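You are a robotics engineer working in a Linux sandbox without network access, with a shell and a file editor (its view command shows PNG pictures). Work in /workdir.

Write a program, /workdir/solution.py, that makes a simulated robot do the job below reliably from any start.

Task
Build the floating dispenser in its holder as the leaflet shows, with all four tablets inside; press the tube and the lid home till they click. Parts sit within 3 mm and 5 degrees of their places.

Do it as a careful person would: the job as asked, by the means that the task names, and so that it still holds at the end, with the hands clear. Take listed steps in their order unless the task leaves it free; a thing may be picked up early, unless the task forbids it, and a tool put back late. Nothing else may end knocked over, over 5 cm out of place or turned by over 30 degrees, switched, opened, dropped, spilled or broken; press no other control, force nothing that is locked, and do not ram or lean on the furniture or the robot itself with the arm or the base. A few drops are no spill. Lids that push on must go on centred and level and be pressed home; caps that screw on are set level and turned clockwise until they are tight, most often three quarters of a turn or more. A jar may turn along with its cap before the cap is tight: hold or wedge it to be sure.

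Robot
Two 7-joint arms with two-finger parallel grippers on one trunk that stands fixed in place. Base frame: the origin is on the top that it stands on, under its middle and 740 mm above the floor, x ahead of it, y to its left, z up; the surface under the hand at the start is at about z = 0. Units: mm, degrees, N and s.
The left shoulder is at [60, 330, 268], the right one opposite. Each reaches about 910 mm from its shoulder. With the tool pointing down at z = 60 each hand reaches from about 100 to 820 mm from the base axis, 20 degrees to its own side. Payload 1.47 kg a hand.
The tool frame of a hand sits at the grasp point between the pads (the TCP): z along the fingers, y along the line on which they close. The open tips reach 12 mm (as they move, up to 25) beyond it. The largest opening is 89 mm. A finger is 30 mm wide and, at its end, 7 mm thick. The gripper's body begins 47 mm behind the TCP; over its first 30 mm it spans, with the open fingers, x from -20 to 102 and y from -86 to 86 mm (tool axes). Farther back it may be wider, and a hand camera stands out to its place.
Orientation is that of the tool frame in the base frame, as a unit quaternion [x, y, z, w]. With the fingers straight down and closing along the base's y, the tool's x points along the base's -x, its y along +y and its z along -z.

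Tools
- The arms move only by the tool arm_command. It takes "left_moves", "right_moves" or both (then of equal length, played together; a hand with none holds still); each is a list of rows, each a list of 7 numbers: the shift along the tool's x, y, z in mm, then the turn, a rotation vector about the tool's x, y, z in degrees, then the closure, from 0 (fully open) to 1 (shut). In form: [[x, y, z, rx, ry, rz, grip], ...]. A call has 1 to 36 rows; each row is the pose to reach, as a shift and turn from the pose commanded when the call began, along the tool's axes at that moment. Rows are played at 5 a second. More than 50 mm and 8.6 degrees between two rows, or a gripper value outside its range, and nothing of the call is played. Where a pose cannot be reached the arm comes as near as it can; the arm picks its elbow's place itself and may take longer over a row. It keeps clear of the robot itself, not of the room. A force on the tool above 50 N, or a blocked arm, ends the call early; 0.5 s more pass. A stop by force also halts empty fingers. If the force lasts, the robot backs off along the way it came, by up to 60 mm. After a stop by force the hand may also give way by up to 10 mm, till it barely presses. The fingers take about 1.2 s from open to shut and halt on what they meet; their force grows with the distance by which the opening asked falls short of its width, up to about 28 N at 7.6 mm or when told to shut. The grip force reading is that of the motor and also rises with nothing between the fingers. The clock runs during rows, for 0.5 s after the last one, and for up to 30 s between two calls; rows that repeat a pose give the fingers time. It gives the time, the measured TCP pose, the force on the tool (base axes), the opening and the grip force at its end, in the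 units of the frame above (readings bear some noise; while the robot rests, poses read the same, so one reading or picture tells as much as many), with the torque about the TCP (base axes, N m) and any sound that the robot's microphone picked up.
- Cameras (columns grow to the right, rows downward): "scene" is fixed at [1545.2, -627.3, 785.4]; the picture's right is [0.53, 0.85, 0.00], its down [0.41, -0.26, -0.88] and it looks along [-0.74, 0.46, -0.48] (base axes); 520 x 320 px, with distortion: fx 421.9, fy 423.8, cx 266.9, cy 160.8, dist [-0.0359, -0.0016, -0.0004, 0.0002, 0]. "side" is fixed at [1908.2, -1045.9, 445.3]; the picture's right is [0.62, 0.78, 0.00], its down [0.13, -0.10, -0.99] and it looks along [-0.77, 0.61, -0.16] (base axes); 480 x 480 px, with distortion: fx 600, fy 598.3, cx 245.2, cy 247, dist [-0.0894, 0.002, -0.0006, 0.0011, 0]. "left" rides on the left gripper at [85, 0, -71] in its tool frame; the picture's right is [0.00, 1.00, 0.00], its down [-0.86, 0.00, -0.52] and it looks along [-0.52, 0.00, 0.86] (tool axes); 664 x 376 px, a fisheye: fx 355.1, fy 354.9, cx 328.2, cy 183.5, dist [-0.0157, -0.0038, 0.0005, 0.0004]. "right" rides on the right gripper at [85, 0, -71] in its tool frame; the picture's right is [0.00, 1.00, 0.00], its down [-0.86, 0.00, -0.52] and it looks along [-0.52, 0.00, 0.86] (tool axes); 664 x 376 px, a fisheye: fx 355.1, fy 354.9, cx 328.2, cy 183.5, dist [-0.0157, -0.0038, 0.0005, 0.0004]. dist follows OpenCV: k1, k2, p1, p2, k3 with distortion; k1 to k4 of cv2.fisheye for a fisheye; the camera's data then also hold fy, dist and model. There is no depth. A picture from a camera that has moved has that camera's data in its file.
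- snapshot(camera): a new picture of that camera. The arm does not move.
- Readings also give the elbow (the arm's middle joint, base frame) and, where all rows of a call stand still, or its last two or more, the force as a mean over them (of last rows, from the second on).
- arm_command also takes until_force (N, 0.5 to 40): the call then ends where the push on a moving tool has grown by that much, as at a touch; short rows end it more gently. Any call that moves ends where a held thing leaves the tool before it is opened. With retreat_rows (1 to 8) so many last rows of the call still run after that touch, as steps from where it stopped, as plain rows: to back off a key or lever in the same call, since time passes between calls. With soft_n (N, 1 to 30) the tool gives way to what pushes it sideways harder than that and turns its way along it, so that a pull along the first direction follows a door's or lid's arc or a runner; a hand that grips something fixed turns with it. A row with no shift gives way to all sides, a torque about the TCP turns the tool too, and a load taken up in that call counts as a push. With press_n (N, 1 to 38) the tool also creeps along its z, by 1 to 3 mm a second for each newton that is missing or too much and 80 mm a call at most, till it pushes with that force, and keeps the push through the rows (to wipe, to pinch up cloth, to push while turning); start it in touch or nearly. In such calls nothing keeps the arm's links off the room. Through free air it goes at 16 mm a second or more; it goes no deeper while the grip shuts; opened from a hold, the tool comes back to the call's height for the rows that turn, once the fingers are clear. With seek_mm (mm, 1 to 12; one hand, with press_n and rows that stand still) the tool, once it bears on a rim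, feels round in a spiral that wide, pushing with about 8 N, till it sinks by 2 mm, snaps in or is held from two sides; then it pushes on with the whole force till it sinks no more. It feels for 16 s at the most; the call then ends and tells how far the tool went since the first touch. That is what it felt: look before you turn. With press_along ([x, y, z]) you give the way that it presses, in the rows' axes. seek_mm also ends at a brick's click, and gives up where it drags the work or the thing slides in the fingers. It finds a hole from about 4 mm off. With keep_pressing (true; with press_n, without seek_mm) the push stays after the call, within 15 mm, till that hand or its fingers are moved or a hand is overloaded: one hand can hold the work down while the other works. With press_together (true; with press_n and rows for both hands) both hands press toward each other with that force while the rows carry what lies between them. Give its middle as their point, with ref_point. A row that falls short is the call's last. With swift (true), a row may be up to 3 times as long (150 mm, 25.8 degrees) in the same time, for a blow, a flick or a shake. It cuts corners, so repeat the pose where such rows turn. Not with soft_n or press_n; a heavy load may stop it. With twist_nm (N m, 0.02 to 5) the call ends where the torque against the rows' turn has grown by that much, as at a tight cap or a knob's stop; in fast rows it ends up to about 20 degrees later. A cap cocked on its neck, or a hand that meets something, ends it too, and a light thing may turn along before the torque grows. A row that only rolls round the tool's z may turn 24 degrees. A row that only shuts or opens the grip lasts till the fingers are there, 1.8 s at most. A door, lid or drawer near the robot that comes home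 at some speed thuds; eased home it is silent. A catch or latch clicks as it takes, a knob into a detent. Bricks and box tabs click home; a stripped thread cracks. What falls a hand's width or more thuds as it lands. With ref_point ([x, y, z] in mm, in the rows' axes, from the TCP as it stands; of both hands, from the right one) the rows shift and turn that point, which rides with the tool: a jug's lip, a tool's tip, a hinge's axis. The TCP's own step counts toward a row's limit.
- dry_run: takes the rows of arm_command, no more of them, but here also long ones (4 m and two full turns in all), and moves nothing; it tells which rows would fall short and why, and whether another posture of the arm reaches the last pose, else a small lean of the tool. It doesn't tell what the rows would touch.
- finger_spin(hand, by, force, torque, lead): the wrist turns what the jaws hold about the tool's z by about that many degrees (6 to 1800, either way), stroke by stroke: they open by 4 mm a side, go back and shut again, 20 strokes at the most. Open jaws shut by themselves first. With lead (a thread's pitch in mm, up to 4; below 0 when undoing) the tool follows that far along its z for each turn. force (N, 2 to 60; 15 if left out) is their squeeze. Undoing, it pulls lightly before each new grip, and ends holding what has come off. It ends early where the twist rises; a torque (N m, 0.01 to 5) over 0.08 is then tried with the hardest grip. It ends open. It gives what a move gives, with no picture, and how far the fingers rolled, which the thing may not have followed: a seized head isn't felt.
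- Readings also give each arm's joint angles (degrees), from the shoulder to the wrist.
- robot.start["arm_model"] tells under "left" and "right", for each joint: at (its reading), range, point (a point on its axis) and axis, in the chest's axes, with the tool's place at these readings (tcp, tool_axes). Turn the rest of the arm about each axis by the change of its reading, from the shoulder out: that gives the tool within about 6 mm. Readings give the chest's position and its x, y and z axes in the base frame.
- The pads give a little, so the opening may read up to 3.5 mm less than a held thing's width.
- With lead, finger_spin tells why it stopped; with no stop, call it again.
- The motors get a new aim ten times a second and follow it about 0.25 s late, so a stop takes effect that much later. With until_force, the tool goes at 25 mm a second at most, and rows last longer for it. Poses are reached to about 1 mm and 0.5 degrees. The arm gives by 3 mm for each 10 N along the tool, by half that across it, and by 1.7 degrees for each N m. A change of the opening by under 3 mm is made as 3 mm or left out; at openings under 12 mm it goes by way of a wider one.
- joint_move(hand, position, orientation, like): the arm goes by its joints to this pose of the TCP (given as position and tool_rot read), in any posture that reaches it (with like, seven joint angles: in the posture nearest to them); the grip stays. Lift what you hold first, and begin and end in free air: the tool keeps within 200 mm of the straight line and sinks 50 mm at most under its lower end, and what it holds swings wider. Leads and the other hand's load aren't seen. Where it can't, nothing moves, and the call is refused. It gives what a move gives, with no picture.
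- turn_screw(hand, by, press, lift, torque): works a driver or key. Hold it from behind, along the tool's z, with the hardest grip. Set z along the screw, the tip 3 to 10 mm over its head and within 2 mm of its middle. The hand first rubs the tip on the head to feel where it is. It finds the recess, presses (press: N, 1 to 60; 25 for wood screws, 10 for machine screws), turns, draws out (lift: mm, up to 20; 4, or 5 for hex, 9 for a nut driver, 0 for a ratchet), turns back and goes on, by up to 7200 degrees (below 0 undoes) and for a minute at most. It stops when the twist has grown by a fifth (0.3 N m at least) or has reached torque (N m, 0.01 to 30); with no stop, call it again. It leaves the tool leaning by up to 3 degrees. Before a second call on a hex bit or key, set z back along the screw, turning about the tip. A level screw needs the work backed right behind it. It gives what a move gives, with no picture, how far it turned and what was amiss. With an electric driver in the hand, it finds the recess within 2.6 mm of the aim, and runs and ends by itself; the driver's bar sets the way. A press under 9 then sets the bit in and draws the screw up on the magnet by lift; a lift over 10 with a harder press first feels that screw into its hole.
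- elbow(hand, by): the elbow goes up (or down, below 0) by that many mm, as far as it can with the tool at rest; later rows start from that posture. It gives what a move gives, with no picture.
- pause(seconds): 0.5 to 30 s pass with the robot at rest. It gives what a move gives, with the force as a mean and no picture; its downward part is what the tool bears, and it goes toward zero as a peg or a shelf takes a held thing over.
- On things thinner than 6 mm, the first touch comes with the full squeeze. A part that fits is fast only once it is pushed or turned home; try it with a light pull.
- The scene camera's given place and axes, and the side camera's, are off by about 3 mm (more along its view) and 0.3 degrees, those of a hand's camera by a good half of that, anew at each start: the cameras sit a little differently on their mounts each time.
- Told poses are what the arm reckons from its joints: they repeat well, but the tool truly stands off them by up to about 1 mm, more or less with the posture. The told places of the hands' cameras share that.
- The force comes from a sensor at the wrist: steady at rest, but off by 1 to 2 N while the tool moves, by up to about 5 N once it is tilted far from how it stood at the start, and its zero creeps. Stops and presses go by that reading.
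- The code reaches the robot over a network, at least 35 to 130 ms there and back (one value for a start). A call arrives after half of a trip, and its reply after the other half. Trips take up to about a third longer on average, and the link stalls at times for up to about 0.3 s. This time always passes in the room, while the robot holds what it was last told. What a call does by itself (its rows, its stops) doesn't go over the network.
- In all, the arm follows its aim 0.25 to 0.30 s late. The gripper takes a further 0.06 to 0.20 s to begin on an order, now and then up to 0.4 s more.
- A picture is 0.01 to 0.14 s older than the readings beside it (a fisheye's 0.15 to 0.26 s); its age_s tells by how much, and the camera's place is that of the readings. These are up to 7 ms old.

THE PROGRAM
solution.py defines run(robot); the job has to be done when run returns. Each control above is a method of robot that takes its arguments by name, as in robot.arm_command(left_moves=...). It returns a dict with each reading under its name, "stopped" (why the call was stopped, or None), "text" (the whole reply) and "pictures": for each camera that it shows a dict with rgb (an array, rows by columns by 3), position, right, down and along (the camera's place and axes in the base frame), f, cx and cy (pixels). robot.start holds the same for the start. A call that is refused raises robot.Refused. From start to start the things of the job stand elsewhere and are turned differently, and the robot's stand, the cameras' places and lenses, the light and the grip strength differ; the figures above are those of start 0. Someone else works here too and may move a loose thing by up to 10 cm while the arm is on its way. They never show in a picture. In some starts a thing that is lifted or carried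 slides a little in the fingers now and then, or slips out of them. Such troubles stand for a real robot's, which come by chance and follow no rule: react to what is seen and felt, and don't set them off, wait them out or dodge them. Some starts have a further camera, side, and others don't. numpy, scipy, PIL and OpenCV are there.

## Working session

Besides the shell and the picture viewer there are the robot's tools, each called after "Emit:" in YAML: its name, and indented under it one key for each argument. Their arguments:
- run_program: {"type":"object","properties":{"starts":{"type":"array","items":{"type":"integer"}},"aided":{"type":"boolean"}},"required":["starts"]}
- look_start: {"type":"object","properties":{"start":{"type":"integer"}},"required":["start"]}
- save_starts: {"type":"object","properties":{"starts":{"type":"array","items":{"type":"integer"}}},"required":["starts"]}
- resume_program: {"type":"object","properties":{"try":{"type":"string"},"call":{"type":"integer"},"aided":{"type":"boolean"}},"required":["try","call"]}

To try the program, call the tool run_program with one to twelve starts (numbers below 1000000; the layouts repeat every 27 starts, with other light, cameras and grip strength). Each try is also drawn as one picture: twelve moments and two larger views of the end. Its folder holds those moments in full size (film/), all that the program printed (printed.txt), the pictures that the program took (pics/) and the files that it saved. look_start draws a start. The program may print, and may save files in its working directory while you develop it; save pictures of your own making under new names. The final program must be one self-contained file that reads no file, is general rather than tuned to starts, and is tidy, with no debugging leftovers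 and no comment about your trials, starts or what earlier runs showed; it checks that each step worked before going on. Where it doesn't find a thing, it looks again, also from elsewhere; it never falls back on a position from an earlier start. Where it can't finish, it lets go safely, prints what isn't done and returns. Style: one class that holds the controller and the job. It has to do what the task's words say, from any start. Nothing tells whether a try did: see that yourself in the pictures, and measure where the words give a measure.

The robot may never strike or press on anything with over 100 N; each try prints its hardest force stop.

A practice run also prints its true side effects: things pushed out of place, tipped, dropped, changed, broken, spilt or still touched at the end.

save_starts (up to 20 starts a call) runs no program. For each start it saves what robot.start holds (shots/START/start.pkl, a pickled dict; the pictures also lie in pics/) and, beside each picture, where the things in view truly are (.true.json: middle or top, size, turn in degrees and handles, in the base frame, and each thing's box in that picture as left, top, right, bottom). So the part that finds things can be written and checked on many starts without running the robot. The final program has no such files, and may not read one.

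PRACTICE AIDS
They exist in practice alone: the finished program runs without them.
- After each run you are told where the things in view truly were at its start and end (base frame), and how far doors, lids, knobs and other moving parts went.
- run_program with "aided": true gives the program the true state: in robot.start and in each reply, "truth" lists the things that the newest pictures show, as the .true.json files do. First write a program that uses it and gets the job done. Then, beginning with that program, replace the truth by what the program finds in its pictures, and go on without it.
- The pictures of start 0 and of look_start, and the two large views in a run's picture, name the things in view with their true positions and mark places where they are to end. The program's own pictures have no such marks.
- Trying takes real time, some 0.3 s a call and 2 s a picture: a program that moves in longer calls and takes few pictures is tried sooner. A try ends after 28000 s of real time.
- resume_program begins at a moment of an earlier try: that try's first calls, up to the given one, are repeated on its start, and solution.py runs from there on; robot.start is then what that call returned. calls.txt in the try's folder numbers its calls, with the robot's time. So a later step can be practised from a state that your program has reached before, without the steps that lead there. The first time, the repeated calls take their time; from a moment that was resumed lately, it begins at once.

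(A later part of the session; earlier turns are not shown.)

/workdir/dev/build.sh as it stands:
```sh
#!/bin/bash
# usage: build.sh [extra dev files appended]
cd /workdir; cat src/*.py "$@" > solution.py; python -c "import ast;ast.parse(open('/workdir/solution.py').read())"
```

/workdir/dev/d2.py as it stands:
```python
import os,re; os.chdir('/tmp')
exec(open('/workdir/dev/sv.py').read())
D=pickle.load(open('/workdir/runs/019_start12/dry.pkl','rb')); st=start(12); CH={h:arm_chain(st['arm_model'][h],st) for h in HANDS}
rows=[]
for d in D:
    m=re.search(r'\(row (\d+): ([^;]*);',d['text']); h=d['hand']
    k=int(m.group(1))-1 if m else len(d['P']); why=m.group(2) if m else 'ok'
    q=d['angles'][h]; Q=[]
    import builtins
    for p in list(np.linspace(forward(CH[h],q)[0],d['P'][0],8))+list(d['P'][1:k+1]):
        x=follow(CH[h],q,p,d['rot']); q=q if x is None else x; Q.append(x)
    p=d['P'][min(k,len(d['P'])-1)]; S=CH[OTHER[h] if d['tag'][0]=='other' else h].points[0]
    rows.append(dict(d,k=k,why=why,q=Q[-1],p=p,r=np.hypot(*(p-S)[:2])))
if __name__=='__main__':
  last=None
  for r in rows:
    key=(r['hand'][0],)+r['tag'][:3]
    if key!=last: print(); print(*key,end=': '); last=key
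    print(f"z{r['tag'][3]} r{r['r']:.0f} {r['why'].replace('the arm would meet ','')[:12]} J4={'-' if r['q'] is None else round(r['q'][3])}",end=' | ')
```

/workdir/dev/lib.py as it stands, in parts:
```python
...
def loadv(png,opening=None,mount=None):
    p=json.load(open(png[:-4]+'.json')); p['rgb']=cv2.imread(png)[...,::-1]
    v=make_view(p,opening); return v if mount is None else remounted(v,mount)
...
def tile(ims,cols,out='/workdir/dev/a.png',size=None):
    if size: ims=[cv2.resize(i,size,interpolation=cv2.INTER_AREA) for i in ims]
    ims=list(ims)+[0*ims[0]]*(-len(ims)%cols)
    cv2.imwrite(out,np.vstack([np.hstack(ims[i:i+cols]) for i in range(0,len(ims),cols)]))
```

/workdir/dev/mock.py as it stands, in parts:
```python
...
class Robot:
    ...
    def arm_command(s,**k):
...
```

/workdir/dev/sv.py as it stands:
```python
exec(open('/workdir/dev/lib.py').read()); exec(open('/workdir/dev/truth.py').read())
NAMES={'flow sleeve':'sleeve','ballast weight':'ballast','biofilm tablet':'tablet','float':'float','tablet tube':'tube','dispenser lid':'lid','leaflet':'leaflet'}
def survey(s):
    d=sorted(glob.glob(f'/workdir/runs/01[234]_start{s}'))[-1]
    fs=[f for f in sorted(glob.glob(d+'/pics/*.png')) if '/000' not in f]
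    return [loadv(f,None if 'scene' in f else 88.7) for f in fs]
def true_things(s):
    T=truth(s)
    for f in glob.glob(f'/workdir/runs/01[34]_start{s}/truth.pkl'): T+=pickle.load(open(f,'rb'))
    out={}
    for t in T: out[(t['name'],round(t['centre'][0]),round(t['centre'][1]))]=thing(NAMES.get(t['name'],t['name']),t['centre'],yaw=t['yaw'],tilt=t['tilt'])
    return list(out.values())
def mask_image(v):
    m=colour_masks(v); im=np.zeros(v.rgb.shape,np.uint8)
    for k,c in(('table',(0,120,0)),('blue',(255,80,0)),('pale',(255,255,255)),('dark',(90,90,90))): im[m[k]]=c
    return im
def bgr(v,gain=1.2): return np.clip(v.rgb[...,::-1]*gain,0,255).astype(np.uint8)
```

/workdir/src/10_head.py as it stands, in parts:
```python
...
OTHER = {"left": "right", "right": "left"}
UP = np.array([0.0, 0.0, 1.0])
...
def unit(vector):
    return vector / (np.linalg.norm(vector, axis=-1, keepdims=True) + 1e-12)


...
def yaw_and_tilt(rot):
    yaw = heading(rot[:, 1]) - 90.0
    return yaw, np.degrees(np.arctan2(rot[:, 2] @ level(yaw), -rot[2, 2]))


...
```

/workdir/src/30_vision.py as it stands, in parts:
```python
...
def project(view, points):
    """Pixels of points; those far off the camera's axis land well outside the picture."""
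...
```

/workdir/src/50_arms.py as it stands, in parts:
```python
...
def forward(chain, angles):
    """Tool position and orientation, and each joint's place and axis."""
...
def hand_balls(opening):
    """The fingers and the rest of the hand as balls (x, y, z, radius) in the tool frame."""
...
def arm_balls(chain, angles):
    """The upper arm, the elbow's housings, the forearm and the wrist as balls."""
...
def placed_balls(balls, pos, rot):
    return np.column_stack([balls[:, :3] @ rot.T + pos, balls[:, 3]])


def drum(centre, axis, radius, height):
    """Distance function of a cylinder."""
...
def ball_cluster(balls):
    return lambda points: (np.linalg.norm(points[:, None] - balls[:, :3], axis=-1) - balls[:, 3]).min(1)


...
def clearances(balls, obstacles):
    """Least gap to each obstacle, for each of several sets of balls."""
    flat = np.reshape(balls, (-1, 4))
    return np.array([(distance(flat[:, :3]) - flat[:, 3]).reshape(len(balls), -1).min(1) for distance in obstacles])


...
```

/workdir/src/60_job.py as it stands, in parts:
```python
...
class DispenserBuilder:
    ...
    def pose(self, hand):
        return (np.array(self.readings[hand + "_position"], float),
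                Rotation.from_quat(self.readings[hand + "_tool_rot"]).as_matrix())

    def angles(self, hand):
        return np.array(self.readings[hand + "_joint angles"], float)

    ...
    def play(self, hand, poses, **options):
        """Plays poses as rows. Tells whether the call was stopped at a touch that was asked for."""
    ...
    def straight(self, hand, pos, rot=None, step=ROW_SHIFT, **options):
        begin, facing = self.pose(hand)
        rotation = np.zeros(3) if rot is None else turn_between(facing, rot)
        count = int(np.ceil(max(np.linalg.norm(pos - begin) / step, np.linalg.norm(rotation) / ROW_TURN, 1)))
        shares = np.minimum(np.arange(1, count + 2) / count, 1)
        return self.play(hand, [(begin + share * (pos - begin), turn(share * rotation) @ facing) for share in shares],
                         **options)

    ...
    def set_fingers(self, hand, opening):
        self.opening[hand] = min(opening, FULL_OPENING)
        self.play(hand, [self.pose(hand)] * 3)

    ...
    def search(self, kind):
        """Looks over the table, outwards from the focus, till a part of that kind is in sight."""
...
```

```bash
cd /workdir && for n in 3 5; do grep -n -B6 -A6 "short" runs/018_start$n/log.txt | cut -c1-420; done; echo; tail -12 runs/018_start4/log.txt | cut -c1-330;  echo; tail -8 runs/018_start6/log.txt | cut -c1-330; echo;  tail -8 runs/018_start9/log.txt | cut -c1-330
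```

```text
26- 160.8  . held tube [-0.26 -0.05 36.91] [ 0.03 -0.33 -0.42] -0.13 0.82 44.0 24
27- 169.6  . down tube [-0.16  0.23  0.49] [-0.1 -0.3  0.9] True
28- 171.3  . press 16 [330.9  52.  130.1] [-1.9 -3.3 15.3] False
29- 173.0  . press 22 [331.5  52.2 129.2] [-2.7 -5.1 20.8] False
30- 174.6  . heard : snap
31- 174.6  . press 28 [332.1  51.8 128.5] [-4.7 -7.7 27.1] True
32: 179.0  . short [330.2  50.2 194.5] [331.5  51.3 210.5] [  54.7    1.5   -0.1  120.9   -0.1   57.7 -125.3] clock: 179.0|left_position: [356.8, 581.7, 379.5]|left_tool_rot: [0.72, 0.694, 0.003, 0.001]|left_wrist_force: [0.3, -0.3, 0.5]|left_torque: [0.04, 0.05, 0.01]|left_gripper_width: 88.7|left_grasp_force: 0.1|left_joint angles: [-39.0, -16.7, -1.1, 109.3, -0.2, 87.1, 47.8]|left_elbow: [32.9, 308.9, 56
33: 179.0 s  setback: the arm fell short
34- 182.0  . inspect right tube [330.12  50.69  93.  ] 0.9 tube 3 25
35- 184.6  . locate tablet [415.05 -86.16   8.  ] [ 0.95 -0.18  0.  ] 0.0 0.75 0.96 True [0.48 0.46] 0.0 26
36- 191.7  . grip tablet 35.5 26.7 [-0.05 -0.84 -0.36]
37- 193.4  . held tablet [ 0.13  0.13 22.77] [-0.01 -0.65 -0.13] 0.42 0.75 35.5 27
38- 196.8  . held tablet [-0.13 -0.03 22.41] [-0.26 -0.16 -0.35] 0.32 0.71 35.5 28
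39- 204.2  . down tablet [ 0.59 -0.04  0.44] [-0.4  0.   0.6] True
27- 180.5  . held tube [ 0.44  0.51 36.2 ] [ 1.13 -0.19 -1.81] -0.2 0.81 43.7 27
28- 189.2  . down tube [0.26 0.65 1.6 ] [0.2 0.  0.8] True
29- 190.8  . press 16 [551.2 -29.4 130.1] [-4.4 -2.3 16.6] False
30- 192.5  . press 22 [551.9 -28.7 129.7] [-6.6 -3.5 22. ] False
31- 194.2  . heard : snap
32- 194.2  . press 28 [551.8 -28.1 128.4] [-8.6 -5.2 28.5] True
33: 198.7  . short [549.9 -29.7 190.9] [551.5 -28.5 210.5] [ 30.3  21.8   1.4  94.5  -0.4  63.8 -43.1] clock: 198.7|left_position: [359.8, 580.6, 380.5]|left_tool_rot: [0.69, 0.724, 0.0, 0.0]|left_wrist_force: [0.5, 0.0, -0.2]|left_torque: [-0.01, 0.07, 0.0]|left_gripper_width: 88.8|left_grasp_force: 0.0|left_joint angles: [-38.4, -16.0, -1.2, 108.4, -0.3, 87.7, 53.1]|left_elbow: [34.9, 311.8, 563.9]
34: 198.7 s  setback: the arm fell short
35- 201.8  . inspect right tube [550.47 -29.82  93.  ] 0.7 tube 3 28
36- 207.3  . locate tablet [452.28  64.91   8.  ] [ 0.33 -0.55  0.  ] 0.0 0.7 0.96 True [0.47 0.41] 0.0 29
37- 214.8  . grip tablet 36.1 27.8 [0.12 0.59 0.64]
38- 216.2  . held tablet [ 0.03  0.58 23.16] [ 0.36  1.07 -0.74] 0.41 0.72 36.1 30
39- 219.6  . held tablet [ 0.22  0.45 22.88] [ 0.19 -0.13 -0.28] 0.39 0.71 36.1 31
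40- 225.0  . down tablet [0.19 0.3  0.04] [ 0.4 -0.5  0.7] True

  92.8 s  setback: the arm fell short
  95.4  . locate sleeve [168.67 231.65  29.  ] [ 0.11 -0.61  0.  ] 0.0 0.73 0.54 False [] 0.0 15
 104.7  . locate sleeve [168.34 231.36  29.  ] [-0.09 -0.24  0.  ] 0.0 0.8 0.81 True [] 0.0 16
 111.3  . grip sleeve 50.8 27.2 [-0.46  0.14 -0.17]
 112.4  . short [168.2 230.2  75.6] [168.06 229.76 125.27] [ 76.9  23.1   2.1 118.8  -1.3  23.8   0.5] clock: 112.4|left_position: [358.0, 580.5, 379.6]|left_tool_rot: [0.684, 0.73, -0.001, 0.0]|left_wrist_force: [-0.4, 0.1, -0.3]|left_torque: [-0.01, -0.07, 0.0]|left_gripper_width: 88.8|left_grasp_force: 0.1|left_joint angles: 
 112.4 s  setback: the arm fell short
 113.2  . short [168.3 230.3  75.4] [168.2  230.2  129.65] [ 76.9  23.1   2.1 118.8  -1.3  23.8   0.5] clock: 113.2|left_position: [358.0, 580.5, 379.6]|left_tool_rot: [0.684, 0.73, -0.001, 0.0]|left_wrist_force: [-0.3, 0.1, -0.2]|left_torque: [-0.01, -0.05, 0.0]|left_gripper_width: 88.8|left_grasp_force: 0.1|left_joint angles: 
 113.2 s  setback: the arm fell short
 114.1  . short [168.3 230.3  75.5] [168.3  230.3  129.65] [ 76.9  23.1   2.1 118.8  -1.3  23.8   0.5] clock: 114.1|left_position: [358.0, 580.5, 379.6]|left_tool_rot: [0.684, 0.73, -0.001, 0.0]|left_wrist_force: [-0.4, 0.0, -0.2]|left_torque: [-0.01, -0.07, 0.0]|left_gripper_width: 88.8|left_grasp_force: 0.0|left_joint angles: 
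 114.1 s  setback: the arm fell short
 115.0  . short [168.2 230.3  75.5] [168.3  230.3  129.65] [ 76.9  23.1   2.1 118.8  -1.3  23.8   0.5] clock: 115.0|left_position: [358.0, 580.5, 379.6]|left_tool_rot: [0.684, 0.73, -0.001, 0.0]|left_wrist_force: [-0.4, -0.2, -0.1]|left_torque: [0.02, -0.06, 0.0]|left_gripper_width: 88.8|left_grasp_force: 0.2|left_joint angles: 
 115.0 s  setback: the arm fell short

 300.8  . short [ 114.2 -425.9   40.2] [ 114.2 -425.9  107.2] [-47.5  -6.5  -1.7 165.3  -6.9  63.2  -3.3] clock: 300.8|left_position: [357.8, 580.0, 380.4]|left_tool_rot: [0.727, 0.686, 0.0, -0.001]|left_wrist_force: [-0.3, 0.4, -0.5]|left_torque: [-0.06, -0.04, 0.03]|left_gripper_width: 88.7|left_grasp_force: 0.1|left_joint ang
 300.8 s  setback: the arm fell short
 301.6  . short [ 114.2 -425.9   40.2] [ 114.2 -425.9  107.2] [-47.5  -6.5  -1.7 165.3  -6.9  63.2  -3.3] clock: 301.6|left_position: [357.8, 580.0, 380.4]|left_tool_rot: [0.727, 0.686, 0.0, -0.001]|left_wrist_force: [-0.2, 0.4, -0.4]|left_torque: [-0.07, -0.03, 0.03]|left_gripper_width: 88.7|left_grasp_force: 0.1|left_joint ang
 301.6 s  setback: the arm fell short
 302.4  . short [ 114.2 -425.9   40.2] [ 114.2 -425.9  107.2] [-47.5  -6.5  -1.7 165.3  -6.9  63.2  -3.3] clock: 302.4|left_position: [357.8, 580.0, 380.4]|left_tool_rot: [0.727, 0.686, 0.0, -0.001]|left_wrist_force: [-0.3, 0.4, -0.4]|left_torque: [-0.06, -0.04, 0.03]|left_gripper_width: 88.7|left_grasp_force: 0.1|left_joint ang
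 302.4 s  setback: the arm fell short
 303.2  . short [ 114.2 -425.9   40.2] [ 114.2 -425.9  107.2] [-47.5  -6.5  -1.7 165.3  -6.9  63.2  -3.3] clock: 303.2|left_position: [357.8, 580.0, 380.4]|left_tool_rot: [0.727, 0.686, 0.0, -0.001]|left_wrist_force: [-0.3, 0.3, -0.4]|left_torque: [-0.06, -0.04, 0.03]|left_gripper_width: 88.7|left_grasp_force: 0.0|left_joint ang
 303.2 s  setback: the arm fell short

 134.5 s  setback: it found no way there; nothing moved
 135.7 s  setback: it found no way there; nothing moved
 137.0 s  setback: it found no way there; nothing moved
 138.2 s  setback: it found no way there; nothing moved
 139.4 s  setback: it found no way there; nothing moved
 140.7 s  setback: it found no way there; nothing moved
 142.9 s  setback: it found no way there; nothing moved
 145.3 s  setback: it found no way there; nothing moved
```

```bash
cd /workdir && ls runs/018_start3; grep -n -E "press_n" -A4 runs/018_start3/calls.txt | cut -c1-400 | head -40; sed -n 1,40p runs/018_start9/log.txt | cut -c1-200
```

```text
calls.txt
film
film.png
log.txt
pics
pics.txt
printed.txt
solution.py
   7.6 s  holder at [595. -20.], 9 parts in sight
  34.3  . calibrated left [600.24 -21.03  -0.05] [-1.63 -1.   -0.12 -0.01  0.03  0.01] 3
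  54.5  . calibrated right [599.01 -21.11  -0.2 ] [-0.93  1.32 -0.65  0.1  -0.08 -0.06] 3
  57.5 s  setback: the sleeve is not where or as it was seen
  60.2  . locate sleeve [ 302.15 -135.46   29.  ] [0.09 0.15 0.  ] 0.0 0.87 0.86 True [] 0.0 11
  66.3  . grip sleeve 50.9 26.7 [ 0.55  0.06 -0.11]
  67.9  . held sleeve [ 0.47 -0.15 28.56] [ 0.84 -0.33 -0.64] -0.15 0.65 50.9 12
  70.5  . held sleeve [ 0.39 -0.33 28.71] [-0.08 -0.18  0.16] -0.15 0.7 50.9 13
  76.1  . down sleeve [0.75 0.66 0.79] [-0.3 -0.1  0.6] True
  80.6  . inspect right sleeve [599.03 -21.11  41.  ] 1.0 sleeve 1 14
  80.6 s  the sleeve is in
  83.7  . locate tablet [341.69 -92.92   8.  ] [0.56 0.51 0.  ] 0.0 0.47 0.93 True [0.17 0.26] 0.0 15
  90.8  . grip ballast 33.3 26.7 [ 0.51  0.52 -0.42]
  92.4  . held ballast [-3.69 -0.47 22.41] [-2.97 -0.54  0.41] -0.02 0.98 33.3 16
  94.7  . held ballast [-3.38 -0.63 21.94] [ 0.31 -0.15 -0.47] 0.09 0.95 33.3 17
  99.5  . down ballast [1.3  0.45 0.48] [-0.3 -0.1  0.5] True
 104.5  . inspect right sleeve [600.44 -20.08  41.  ] 1.0 ballast 2 18
 104.5 s  the ballast is in
 114.7  . locate tube [619.8 120.   27.3] [ 0.56 -0.16  0.  ] 85.0 0.73 0.95 True [] 0.18 19
 118.8  . locate tube [619.7  117.23  27.3 ] [-0.75  0.77  0.  ] 85.0 0.69 0.95 True [] 0.29 20
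 125.3  . grip tube 44.5 26.7 [ 0.55 -0.29 -0.02]
 126.9  . held tube [-30.26   0.48  20.66] [0.34 0.39 1.06] -74.85 0.68 44.5 21
 133.4 s  setback: it found no way there; nothing moved
 134.5 s  setback: it found no way there; nothing moved
 135.7 s  setback: it found no way there; nothing moved
 137.0 s  setback: it found no way there; nothing moved
 138.2 s  setback: it found no way there; nothing moved
 139.4 s  setback: it found no way there; nothing moved
 140.7 s  setback: it found no way there; nothing moved
 142.9 s  setback: it found no way there; nothing moved
 145.3 s  setback: it found no way there; nothing moved
```

```bash
cd /workdir && awk 'NR>=85 && NR<=112' runs/018_start3/calls.txt | cut -c1-260; wc -l runs/018_start3/calls.txt
```

```text
85 135.7 s snapshot
86 136.8 s arm_command
87 140.7 s arm_command
88 142.5 s arm_command
89 144.6 s arm_command
90 148.0 s arm_command
91 149.2 s joint_move
92 149.3 s snapshot
93 150.8 s arm_command
94 154.9 s arm_command
95 156.8 s arm_command
96 158.4 s arm_command
97 158.6 s snapshot
98 160.8 s arm_command
99 160.9 s snapshot
100 162.2 s arm_command
101 163.3 s arm_command
102 164.4 s arm_command
103 165.5 s arm_command
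104 166.6 s arm_command
105 169.6 s arm_command
106 171.3 s arm_command
107 173.0 s arm_command
108 174.6 s arm_command
109 177.2 s arm_command
110 179.0 s arm_command
111 180.1 s arm_command
112 182.0 s arm_command
254 runs/018_start3/calls.txt
```

```bash
cd /workdir && cat > dev/x_press.py <<'E'


def run(robot):
    m=DispenserBuilder(robot); h='right'; m.opening[h]=0.0
    def show(tag):
        r=m.readings; print(tag,r['clock'],r[h+'_position'],r[h+'_wrist_force'],r[h+'_gripper_width'],r['stopped'],[l for l in r['text'].splitlines() if not l.startswith(('left','right','clock','chest','stopped'))])
    show('start')
    for f in (16,22,28):
        m.play(h,[m.pose(h)]*5,press_n=f); show(f)
    m.readings=robot.pause(seconds=0.5); show('pause')
    m.set_fingers(h,60.4); show('open')
    m.readings=robot.pause(seconds=0.5); show('pause')
    try: m.straight(h,[*m.pose(h)[0][:2],210.5],step=20)
    except Setback as e: print(e)
    show('rise')
    m.readings=robot.pause(seconds=1); show('pause')
E
bash dev/build.sh dev/x_press.py
```

```text
(no output)
```

Emit:
resume_program:
  try: "018_start3"
  call: 105

```text
start 3: the program ran to its end; ended at 183 s after 8 calls; force stops 0; side effects: none; picture: runs/020_start3/film.png
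truly, at the start (base frame, mm): flow sleeve middle [472.0, 223.0, 29.0], turned 35.0 degrees; ballast weight middle [285.0, 162.0, 7.0], turned 87.0 degrees; biofilm tablet middle [364.0, -236.0, 8.0], turned 130.0 degrees; biofilm tablet middle [415.0, -86.0, 8.0], turned 86.0 degrees; biofilm tablet middle [220.0, 83.0, 8.0], turned 19.0 degrees; biofilm tablet middle [482.0, 57.0, 8.0], turned 33.0 degrees; float middle [324.0, 354.0, 19.0], turned -8.0 degrees; tablet tube middle [123.0, 121.0, 27.0], turned -93.0 degrees; dispenser lid middle [125.0, -90.0, 9.0], turned -142.0 degrees; leaflet middle [645.0, -134.0, 133.0], turned -90.0 degrees
truly, at the end (base frame, mm): flow sleeve middle [330.0, 51.0, 41.0], turned 34.0 degrees; ballast weight middle [330.0, 52.0, 23.0], turned 80.0 degrees; biofilm tablet middle [364.0, -236.0, 8.0], turned 130.0 degrees; biofilm tablet middle [415.0, -86.0, 8.0], turned 86.0 degrees; biofilm tablet middle [220.0, 83.0, 8.0], turned 19.0 degrees; biofilm tablet middle [482.0, 57.0, 8.0], turned 33.0 degrees; float middle [324.0, 354.0, 19.0], turned -8.0 degrees; tablet tube middle [330.0, 51.0, 93.0], turned -39.0 degrees; dispenser lid middle [125.0, -90.0, 9.0], turned -142.0 degrees; leaflet middle [645.0, -134.0, 133.0], turned -90.0 degrees
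start 169.6 [330.0, 50.4, 130.5] [-0.1, -0.3, 0.9] 44.0 stopped in row 12 (right hand): the force on the tool changed by as much as was asked; the commanded pose now lies on the row's line, as far along as the tool got []
16 171.3 [331.4, 52.2, 130.1] [-2.5, -4.3, 16.0] 44.0 None []
22 173.0 [331.6, 51.9, 129.0] [-2.1, -4.8, 20.9] 44.0 None ['heard: snap']
28 174.6 [331.9, 51.8, 128.3] [-4.8, -7.7, 27.1] 44.0 None []
pause 175.8 [331.9, 51.8, 128.3] [-4.8, -7.6, 26.9] 44.0 None []
open 178.4 [331.3, 51.3, 128.6] [-0.1, 0.2, -0.1] 60.4 None []
pause 179.5 [331.3, 51.3, 128.6] [-0.1, 0.1, 0.1] 60.4 None []
the arm fell short
rise 181.4 [330.2, 49.7, 195.5] [0.0, 0.1, -0.3] 60.4 None []
pause 183.0 [330.2, 49.7, 195.3] [-0.3, 0.1, -0.2] 60.4 None []
```

```bash
cd /workdir && grep -n -m3 -B8 "short" runs/018_start6/log.txt | cut -c1-200 | head -24; grep -E " 2(8|9)[0-9]\.[0-9] s" runs/018_start6/calls.txt; grep -E " 13[0-4]\.[0-9] s| 12[6-9]\.[0-9] s" runs/018_start9/calls.txt
```

```text
55- 265.2  . held tablet [ 0.57  0.05 23.7 ] [0.16 0.55 0.5 ] 0.87 0.63 35.7 37
56- 269.6  . held tablet [ 0.57  0.07 23.59] [-0.01  0.02 -0.11] 0.82 0.68 35.7 38
57- 274.6  . down tablet [-0.27  0.4   0.64] [-0.3  0.   1.2] True
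58- 280.6  . inspect right tube [ 330.15 -149.06   93.  ] 0.93 tablet 6 39
59- 280.6 s  the tablet is in
60- 287.2  . locate tablet [ 111.01 -422.85    8.  ] [-0.63  0.71  0.  ] 0.0 0.9 0.96 True [0.49 0.5 ] 0.0 40
61- 289.1  . locate tablet [ 109.99 -422.      8.  ] [-0.46  1.3   0.  ] 0.0 0.9 0.83 True [0.5  0.49] 0.0 41
62- 296.1  . grip tablet 36.0 28.2 [ 0.06 -0.37  0.14]
63: 296.8  . short [ 114.2 -425.8   40.3] [ 114.44 -425.73  106.06] [-47.5  -6.6  -1.7 165.3  -6.9  63.2  -3.3] clock: 296.8|left_position: [357.8, 580.0, 380.4]|left_tool_rot: [0.727, 0.686, 0.0, -0.
64: 296.8 s  setback: the arm fell short
65: 297.6  . short [ 114.2 -425.9   40.2] [ 114.2 -425.8  107.2] [-47.5  -6.5  -1.7 165.3  -6.9  63.2  -3.3] clock: 297.6|left_position: [357.8, 580.0, 380.4]|left_tool_rot: [0.727, 0.686, 0.0, -0.001
193 280.6 s joint_move
194 280.7 s snapshot
195 285.8 s arm_command
196 287.2 s arm_command
197 287.2 s snapshot
198 289.1 s arm_command
199 289.1 s snapshot
200 290.3 s arm_command
201 294.2 s arm_command
202 296.1 s arm_command
203 296.8 s arm_command
204 297.6 s arm_command
205 298.4 s arm_command
206 299.2 s arm_command
85 126.9 s arm_command
86 127.0 s snapshot
87 130.2 s arm_command
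88 133.4 s arm_command
89 134.5 s arm_command
```

View /workdir/runs/018_start6/film.png

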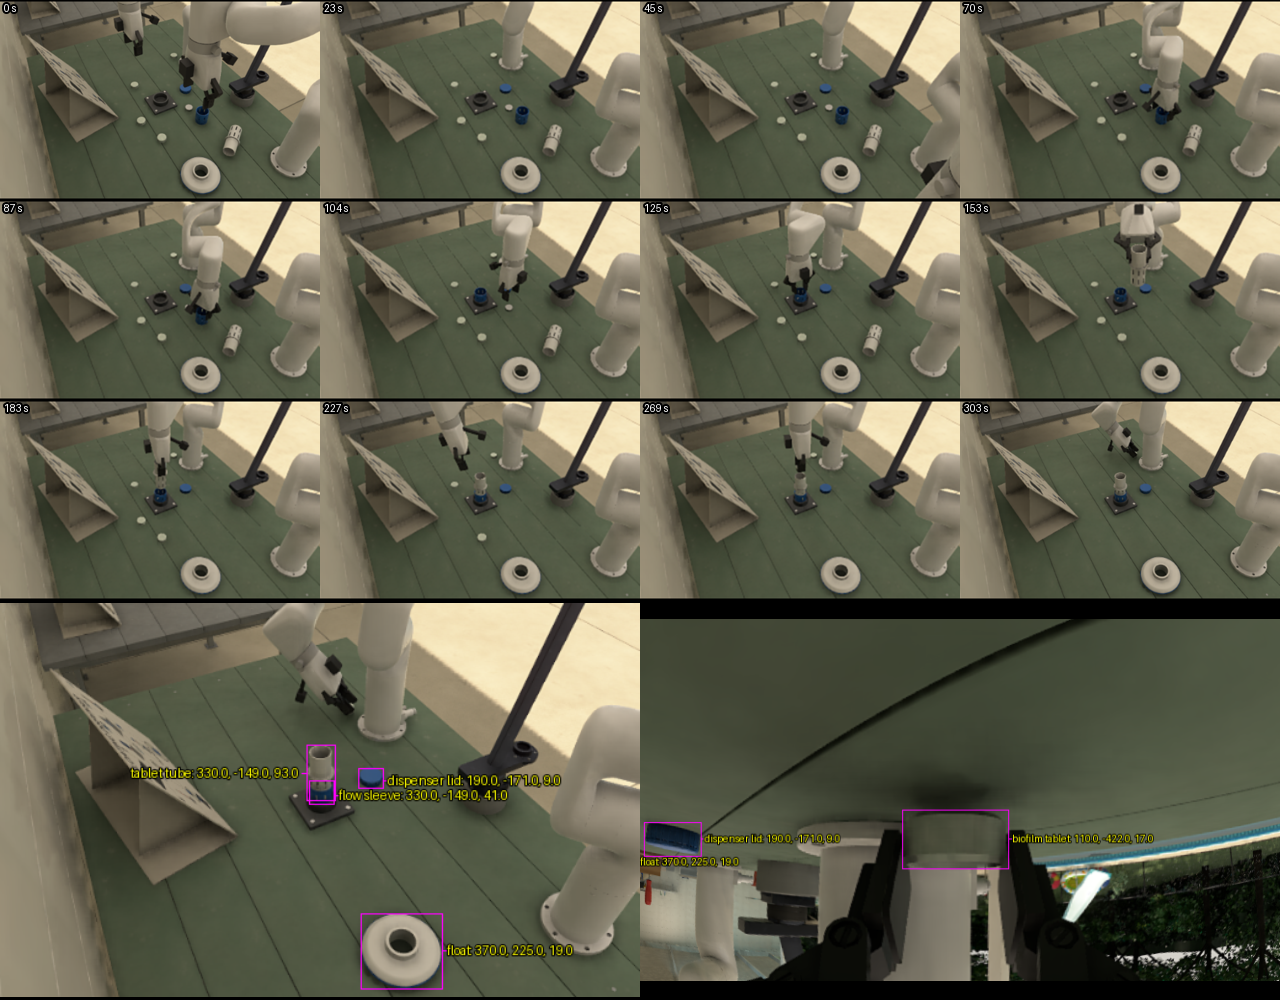

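```bash
cd /workdir && cat > dev/x_a.py <<'E'


def run(robot):
    m=DispenserBuilder(robot); h='right'; m.opening[h]=0.0
    pos,rot=m.pose(h); print(pos,yaw_and_tilt(rot),m.angles(h))
    out=unit((pos-m.chains[h].points[0])*[1,1,0])
    for tag,d in (('up',UP),('hover',unit(UP-rot[:,2])),('back',-rot[:,2]),('out',out),('upout',unit(UP+out))):
        r=robot.dry_run(right_moves=[[*(d*k@rot).tolist(),0,0,0,1] for k in range(3,100,3)]); print(tag,r['text'].split('(')[-1], list(r) if tag=='up' else '')
    r=robot.arm_command(right_moves=[[*(UP*k@rot).tolist(),0,0,0,1] for k in (25,50,75,75)])
    print(r['stopped'],[l for l in r['text'].splitlines() if not l.startswith(('left','clock','chest'))])
E
bash dev/build.sh dev/x_a.py
```

```text
(no output)
```

Emit:
resume_program:
  try: "018_start6"
  call: 202

```text
start 6: the program ran to its end; ended at 299 s after 6 calls; force stops 0; side effects: fd tablet is still touched; picture: runs/021_start6/film.png
truly, at the start (base frame, mm): flow sleeve middle [227.0, 17.0, 29.0], turned -103.0 degrees; ballast weight middle [240.0, -61.0, 7.0], turned -126.0 degrees; biofilm tablet middle [416.0, 26.0, 8.0], turned 72.0 degrees; biofilm tablet middle [111.0, -422.0, 8.0], turned 119.0 degrees; biofilm tablet middle [451.0, -89.0, 8.0], turned -77.0 degrees; biofilm tablet middle [389.0, -304.0, 8.0], turned 124.0 degrees; float middle [370.0, 225.0, 19.0], turned -4.0 degrees; tablet tube middle [192.0, 171.0, 27.0], turned -142.0 degrees; dispenser lid middle [190.0, -171.0, 9.0], turned -125.0 degrees; leaflet middle [662.0, -338.0, 133.0], turned -78.0 degrees
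truly, at the end (base frame, mm): flow sleeve middle [330.0, -149.0, 41.0], turned -141.0 degrees; ballast weight middle [330.0, -150.0, 23.0], turned -151.0 degrees; biofilm tablet middle [330.0, -148.0, 58.0], turned 68.0 degrees; biofilm tablet middle [110.0, -422.0, 46.0], turned 119.0 degrees; biofilm tablet middle [330.0, -149.0, 42.0], turned -67.0 degrees; biofilm tablet middle [330.0, -149.0, 74.0], turned 157.0 degrees; float middle [370.0, 225.0, 19.0], turned -4.0 degrees; tablet tube middle [330.0, -149.0, 93.0], turned -136.0 degrees; dispenser lid middle [190.0, -171.0, 9.0], turned -125.0 degrees
[ 114.3 -425.9   31.1] (np.float64(-220.23062344738878), np.float64(42.06577729832227)) [-47.6  -4.2  -1.7 165.3  -7.1  60.8  -3.1]
up every row is in reach ['stopped', 'text', 'every row is in reach', 'pictures']
hover every row is in reach 
back every row is in reach 
out every row is in reach 
upout every row is in reach 
None ['right_position: [114.1, -425.7, 68.6]', 'right_tool_rot: [0.876, -0.321, -0.338, -0.123]', 'right_wrist_force: [-0.2, 1.8, 0.5]', 'right_torque: [-0.26, -0.12, 0.1]', 'right_gripper_width: 36.0', 'right_grasp_force: 27.9', 'right_joint angles: [-114.7, -37.7, 74.6, 163.6, 24.5, 76.4, -34.4]', 'right_elbow: [175.8, -198.0, 508.1]', "right hand out of reach, approached as far as the arm can: row 2 (row 2: the arm would meet the robot's body; short by 12.0 mm and 0.0 degrees)", "right joints allow a turn about the tool's z of: [70.0, 0.0]"]
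```

```bash
cd /workdir && cat > dev/d3.py <<'E'
exec(open('/workdir/dev/d2.py').read().split("if __name__")[0])
f,b=hand_balls(66); HB=np.vstack([f,b])
for r in rows:
    if r['q'] is None or r['k']==0: continue
    h=r['hand']; o=OTHER[h]
    hb=placed_balls(HB,r['p'],r['rot']); ab=arm_balls(CH[h],r['q'])
    if r['tag'][0]=='other':
        _,_,P,A=forward(CH[o],r['angles'][o])
        out=[]
        for e in (50,70):
            sh=np.array([[*(P[0]*[1,1,0]+UP*268+s*e*A[1]),0] for s in (-1,-.5,0,.5,1)])
            out+=[clearances([hb],[ball_cluster(sh)]).min(),clearances([ab],[ball_cluster(sh)]).min()]
        up=arm_balls(CH[o],r['angles'][o])
        print(h[0],r['tag'],r['why'][18:30],np.round(out),'links',np.round([clearances([x],[ball_cluster(up)]).min() for x in (hb,ab)]),'col',np.round([clearances([x],[drum(P[0]*[1,1,0],UP,0,680)]).min() for x in (hb,ab)]))
    elif h=='right':
        S=CH[h].points[0]*[1,1,0]; d=np.hypot(*(hb[:,:2]-S[:2]).T)-hb[:,3]; i=d.argmin(); d2=np.hypot(*(ab[8:,:2]-S[:2]).T)-ab[8:,3]; d2[2:4]=999; j=d2.argmin()
        print(h[0],r['tag'],r['why'][18:30],round(d[i]),'at z',round(hb[i,2]),HB[i],'wrist',round(d2[j]),round(ab[8+j,2]))
print(forward(CH['left'],rows[0]['angles']['left'])[2:])
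E
python dev/d3.py | grep -v "^l"
```

```text
r ('other', -90, 0, 110)  the other a [69. 83. 66. 73.] links [45. 51.] col [ 68. 117.]
r ('other', -90, 0, 220)  the other a [ 75. 151.  64. 141.] links [32. 77.] col [110. 161.]
r ('other', -90, 0, 330)  the other a [143. 226. 136. 218.] links [31. 76.] col [128. 206.]
r ('other', -65, 0, 30)  the other a [86. 98. 69. 83.] links [80. 95.] col [ 68. 117.]
r ('other', -65, 0, 110)  the other a [62. 70. 52. 52.] links [48. 54.] col [ 68. 117.]
r ('other', -65, 0, 220)  the other a [ 93. 166.  74. 150.] links [ 64. 112.] col [140. 191.]
r ('other', -65, 0, 330)  the other a [136. 218. 126. 207.] links [37. 84.] col [128. 206.]
r ('other', -65, 180, 30)  the other a [86. 98. 69. 83.] links [80. 95.] col [120. 117.]
r ('other', -65, 180, 110)  the other a [75. 70. 57. 52.] links [48. 53.] col [120. 117.]
r ('other', -65, 180, 220)  the other a [116. 125.  97. 110.] links [67. 64.] col [148. 143.]
r ('other', -65, 180, 330)  the other a [115. 188.  97. 179.] links [25. 33.] col [147. 162.]
r ('other', -40, 0, 30)  the other a [84. 95. 67. 77.] links [82. 71.] col [ 68. 117.]
r ('other', -40, 0, 110)  the other a [62. 68. 49. 49.] links [50. 56.] col [ 68. 117.]
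r ('other', -40, 0, 220)  the other a [ 86. 160.  66. 143.] links [ 61. 111.] col [134. 185.]
r ('other', -40, 0, 330)  the other a [129. 210. 120. 199.] links [31. 70.] col [117. 196.]
r ('other', -40, 180, 30)  the other a [79. 90. 62. 73.] links [77. 67.] col [114. 111.]
r ('other', -40, 180, 110)  the other a [73. 68. 54. 49.] links [50. 56.] col [120. 117.]
r ('other', -40, 180, 220)  the other a [109. 119.  90. 104.] links [66. 63.] col [142. 138.]
r ('other', -40, 180, 330)  the other a [104. 181.  87. 174.] links [29. 27.] col [136. 153.]
r ('other', -15, 0, 30)  the robot's [99. 60. 87. 40.] links [89. 42.] col [ 74. 109.]
r ('other', -15, 0, 110)  the other a [64. 73. 60. 61.] links [46. 29.] col [ 62. 101.]
r ('other', -15, 0, 220)  the other a [ 54. 132.  42. 121.] links [22. 52.] col [ 92. 143.]
r ('other', -15, 180, 30)  the other a [68. 33. 58. 13.] links [60. 17.] col [90. 82.]
r ('other', -15, 180, 110)  the other a [55. 50. 44. 39.] links [23. 11.] col [90. 84.]
r ('other', -15, 180, 220)  the other a [ 82. 100.  67.  91.] links [35. 19.] col [106. 102.]
r ('own', 45, 0, 200)  the robot's 48 at z 285 [ 84. -14. -85.  21.] wrist -35 424
r ('own', 45, 25, 110)  the robot's 70 at z 201 [ 84. -14. -68.  21.] wrist 21 394
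r ('own', 45, 25, 200)  the robot's 64 at z 291 [ 84. -14. -68.  21.] wrist 8 460
r ('own', 45, 50, 30)  the robot's 82 at z 46 [ 11.   -36.5   15.49   4.  ] wrist 162 309
r ('own', 45, 50, 110)  the robot's 69 at z 126 [ 11.   -36.5   15.49   4.  ] wrist 131 375
r ('own', 45, 50, 200)  the robot's 62 at z 216 [ 11.   -36.5   15.49   4.  ] wrist 111 445
r ('own', 90, 0, 200)  the robot's 71 at z 268 [  0. -55. -68.  20.] wrist -59 434
r ('own', 90, 25, 30)  the robot's 74 at z 94 [  0. -55. -45.  20.] wrist 57 340
r ('own', 90, 25, 110)  the robot's 60 at z 174 [  0. -55. -45.  20.] wrist 23 394
r ('own', 90, 25, 200)  the robot's 60 at z 264 [  0. -55. -45.  20.] wrist 17 462
r ('own', 90, 50, 30)  the robot's 79 at z 48 [  0.   -36.5   15.49   4.  ] wrist 163 308
r ('own', 90, 50, 110)  the robot's 65 at z 128 [  0.   -36.5   15.49   4.  ] wrist 132 375
r ('own', 90, 50, 200)  the robot's 51 at z 218 [  0.   -36.5   15.49   4.  ] wrist 105 444
r ('own', 180, 0, 200)  the robot's 66 at z 380 [   0.    0. -180.   52.] wrist -35 424
r ('own', 180, 25, 200)  the robot's 66 at z 191 [-11.    36.5   15.49   4.  ] wrist -19 453
r ('own', 180, 50, 30)  the robot's 76 at z 28 [-11.   -36.5   15.49   4.  ] wrist 137 309
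r ('own', 180, 50, 110)  the robot's 70 at z 108 [-11.   -36.5   15.49   4.  ] wrist 111 374
r ('own', 180, 50, 200)  the robot's 64 at z 198 [-11.   -36.5   15.49   4.  ] wrist 90 442
r ('own', 270, 0, 200)  the robot's 64 at z 245 [  0.  55. -45.  20.] wrist -54 431
r ('own', 270, 25, 30)  the robot's 74 at z 94 [  0.  55. -45.  20.] wrist 56 340
r ('own', 270, 25, 110)  the robot's 67 at z 174 [  0.  55. -45.  20.] wrist 29 396
r ('own', 270, 25, 200)  the robot's 60 at z 264 [  0.  55. -45.  20.] wrist 16 462
r ('own', 270, 50, 30)  the robot's 79 at z 48 [ 0.   36.5  15.49  4.  ] wrist 164 308
r ('own', 270, 50, 110)  the robot's 65 at z 128 [ 0.   36.5  15.49  4.  ] wrist 133 374
r ('own', 270, 50, 200)  the robot's 51 at z 218 [ 0.   36.5  15.49  4.  ] wrist 106 443
(array([[ 59.97, 330.12, 267.8 ],
       [ 59.97, 330.12, 267.8 ],
       [ -2.77, 276.92, 549.05],
       [ 35.83, 309.35, 563.75],
       [300.05, 532.03, 626.25],
       [300.05, 532.03, 626.25],
       [358.4 , 580.96, 529.47]]), array([[ 0.  ,  0.  , -1.  ],
       [-0.65,  0.76,  0.  ],
       [ 0.21,  0.18, -0.96],
       [-0.64,  0.76,  0.  ],
       [-0.76, -0.64,  0.04],
       [-0.64,  0.76, -0.  ],
       [-0.  ,  0.  ,  1.  ]]))
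```

```bash
cd /workdir && ls runs/018_start3/pics | head -8; ls runs/018_start3/pics | wc -l; wc -l runs/018_start3/pics.txt; grep inspect runs/018_start3/log.txt; head -3 runs/018_start3/pics.txt; cat dev/sv.py dev/truth.py | head -60
```

```text
000_left.json
000_left.png
000_right.json
000_right.png
000_scene.json
000_scene.png
000_side.json
000_side.png
110
51 runs/018_start3/pics.txt
  81.4  . inspect right sleeve [329.37  49.8   41.  ] 1.0 sleeve 1 13
 105.8  . inspect right sleeve [330.34  50.12  41.  ] 0.99 ballast 2 17
 182.0  . inspect right tube [330.12  50.69  93.  ] 0.9 tube 3 25
 209.4  . inspect right tube [330.64  50.45  93.  ] 0.93 tablet 4 29
 235.6  . inspect right tube [330.74  50.55  93.  ] 0.99 tablet 5 33
 270.0  . inspect right tube [330.38  50.75  93.  ] 0.98 tablet 6 37
 299.8  . inspect right tube [330.5   50.91  93.  ] 0.91 tablet 7 41
 313.3  . inspect left tube [330.16  50.2   93.  ] 0.95 tablet 7 42
 342.6  . inspect left tube [330.17  49.95  93.  ] 0.9 float 8 46
 378.3  . inspect left lid [330.28  49.59 151.  ] 1.0 lid 9 50
0 right 88.7 0.0 0.0 0.0 0.0 0.0 0.0
1 left 88.7 0.0 0.0 0.0 0.0 0.0 0.0
2 right 88.7 0.0 0.0 0.0 0.0 0.0 0.0
exec(open('/workdir/dev/lib.py').read()); exec(open('/workdir/dev/truth.py').read())
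NAMES={'flow sleeve':'sleeve','ballast weight':'ballast','biofilm tablet':'tablet','float':'float','tablet tube':'tube','dispenser lid':'lid','leaflet':'leaflet'}
def survey(s):
    d=sorted(glob.glob(f'/workdir/runs/01[234]_start{s}'))[-1]
    fs=[f for f in sorted(glob.glob(d+'/pics/*.png')) if '/000' not in f]
    return [loadv(f,None if 'scene' in f else 88.7) for f in fs]
def true_things(s):
    T=truth(s)
    for f in glob.glob(f'/workdir/runs/01[34]_start{s}/truth.pkl'): T+=pickle.load(open(f,'rb'))
    out={}
    for t in T: out[(t['name'],round(t['centre'][0]),round(t['centre'][1]))]=thing(NAMES.get(t['name'],t['name']),t['centre'],yaw=t['yaw'],tilt=t['tilt'])
    return list(out.values())
def mask_image(v):
    m=colour_masks(v); im=np.zeros(v.rgb.shape,np.uint8)
    for k,c in(('table',(0,120,0)),('blue',(255,80,0)),('pale',(255,255,255)),('dark',(90,90,90))): im[m[k]]=c
    return im
def bgr(v,gain=1.2): return np.clip(v.rgb[...,::-1]*gain,0,255).astype(np.uint8)
import json,glob,pickle,numpy as np
def truth(s):
    th={}
    for k in (s,s%27,s%27+27):
        for f in sorted(glob.glob(f'/workdir/shots/{k}/pics/*.true.json')):
            for t in json.load(open(f))['things']:
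                th[(t['name'],tuple(t['centre']))]=t
    return list(th.values())
def start(s): return pickle.load(open(f'/workdir/shots/{s}/start.pkl','rb'))
```

```bash
cd /workdir && cat > dev/rl.py <<'E'
# run-log helpers
import os,re; os.chdir('/tmp')
exec(open('/workdir/dev/sv.py').read())
def runview(run,i):
    L=open(f'/workdir/runs/{run}/pics.txt').read().splitlines()[i].split()
    return loadv(f'/workdir/runs/{run}/pics/{i+1:03d}_{L[1]}.png',float(L[2]),np.array(L[3:],float))
def vec(s): return np.array(s.split(),float)
def inspects(pattern):
    for d in sorted(glob.glob(f'/workdir/runs/{pattern}')):
        run=os.path.basename(d)
        if not os.path.exists(d+'/log.txt'): continue
        for l in open(d+'/log.txt'):
            m=re.search(r'inspect (\w+) (\w+) \[(.*?)\] (\S+) (\w+) (\d+) (\d+)',l)
            if m: yield run,int(m[7]),int(m[6]),vec(m[3])
def crop(v,c,half,scale=3,gain=1.5):
    u=project(v,c); M=np.array([[scale,0,scale*(half-u[0])],[0,scale,scale*(half-u[1])]])
    return cv2.warpAffine(np.clip(v.rgb[...,::-1]*gain,0,255).astype(np.uint8),M,(int(2*half*scale),)*2,flags=cv2.INTER_CUBIC)
E
cat > dev/v1.py <<'E'
exec(open('/workdir/dev/rl.py').read())
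ims={}
for run,i,n,c in inspects('01[78]*'):
    ims.setdefault(run,{})[n]=crop(runview(run,i),c*[1,1,0]+UP*(70 if n<3 else 155),62,1.25,2)
tile([r.get(n,np.zeros((155,155,3),np.uint8)) for r in ims.values() for n in range(1,10)],9)
E
python dev/v1.py
```

```text
Traceback (most recent call last):
  File "/workdir/dev/v1.py", line 4, in <module>
    ims.setdefault(run,{})[n]=crop(runview(run,i),c*[1,1,0]+UP*(70 if n<3 else 155),62,1.25,2)
                                   ~~~~~~~^^^^^^^
  File "<string>", line 6, in runview
  File "<string>", line 5, in loadv
FileNotFoundError: [Errno 2] No such file or directory: '/workdir/runs/018_start2/pics/014_right.json'
```

View /workdir/dev/a.png

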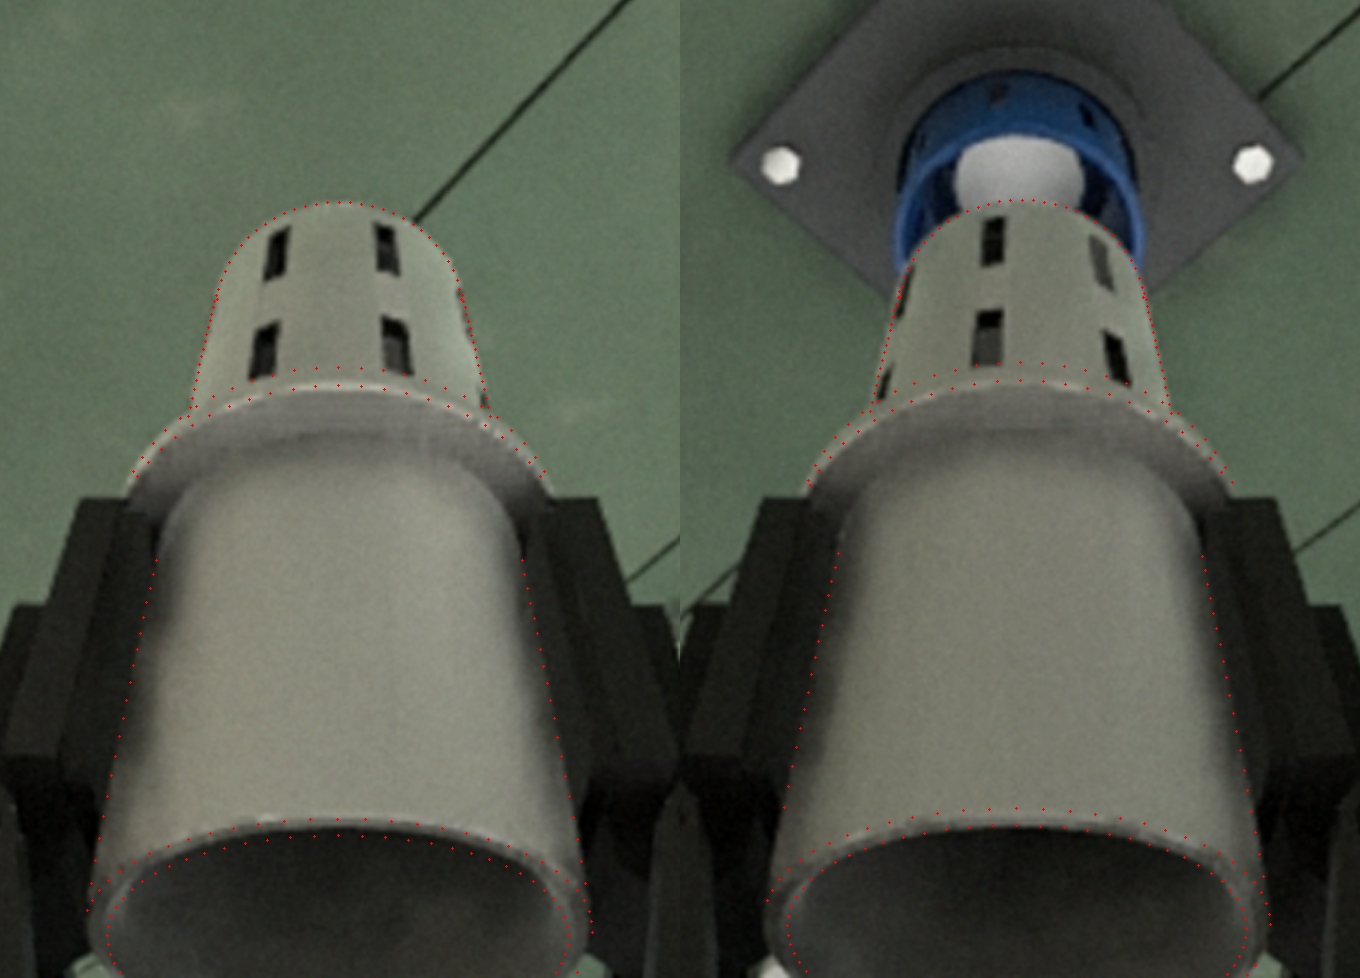

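```bash
cd /workdir && ls runs/018_start2/pics | grep png | tr '\n' ' '; echo; ls runs/018_start3/pics | grep png | tr '\n' ' '; du -sh runs; df -h /workdir | tail -1
```

```text
000_left.png 000_right.png 000_scene.png 000_side.png 004_right.png 007_left.png 009_right.png 011_left.png 021_left.png 026_left.png 031_left.png 039_right.png 043_right.png 047_right.png 049_right.png 055_right.png 059_right.png 068_right.png 070_right.png 076_right.png 079_right.png 088_right.png 092_right.png 100_left.png 106_left.png 112_left.png 119_left.png 122_left.png 128_left.png 130_left.png 139_left.png 143_left.png 148_left.png 153_left.png 165_left.png 172_left.png 177_left.png 182_left.png 194_left.png 199_left.png 205_left.png 208_left.png 221_left.png 227_right.png 230_right.png 235_right.png 240_right.png 246_right.png 252_right.png 255_right.png 268_right.png 270_right.png 275_right.png 278_right.png 289_left.png 293_left.png 298_left.png 301_left.png 308_left.png 313_right.png 317_right.png 323_right.png 326_right.png 333_right.png 
000_left.png 000_right.png 000_scene.png 000_side.png 004_right.png 007_left.png 009_right.png 011_left.png 021_left.png 024_left.png 027_left.png 034_right.png 037_right.png 039_right.png 042_right.png 048_right.png 050_right.png 059_right.png 062_right.png 068_right.png 071_right.png 082_right.png 086_right.png 091_right.png 097_right.png 106_right.png 114_right.png 120_right.png 123_right.png 139_right.png 141_right.png 147_right.png 150_right.png 162_right.png 165_right.png 170_right.png 175_right.png 184_right.png 188_right.png 193_right.png 198_right.png 212_right.png 216_right.png 222_right.png 225_right.png 237_right.png 243_left.png 246_left.png 251_left.png 256_left.png 263_left.png 266_left.png 272_left.png 278_left.png 291_left.png 457M	runs
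/dev/vda        252G  2.0G   80G   3% /
```

```bash
cd /workdir && python - <<'E'
s=open('dev/rl.py').read()
s=s.replace("return loadv(f'/workdir/runs/{run}/pics/{i+1:03d}_{L[1]}.png'","return loadv([f for f in sorted(glob.glob(f'/workdir/runs/{run}/pics/*.png')) if '/000' not in f][i]")
open('dev/rl.py','w').write(s)
E
python dev/v1.py
```

```text
(no output)
```

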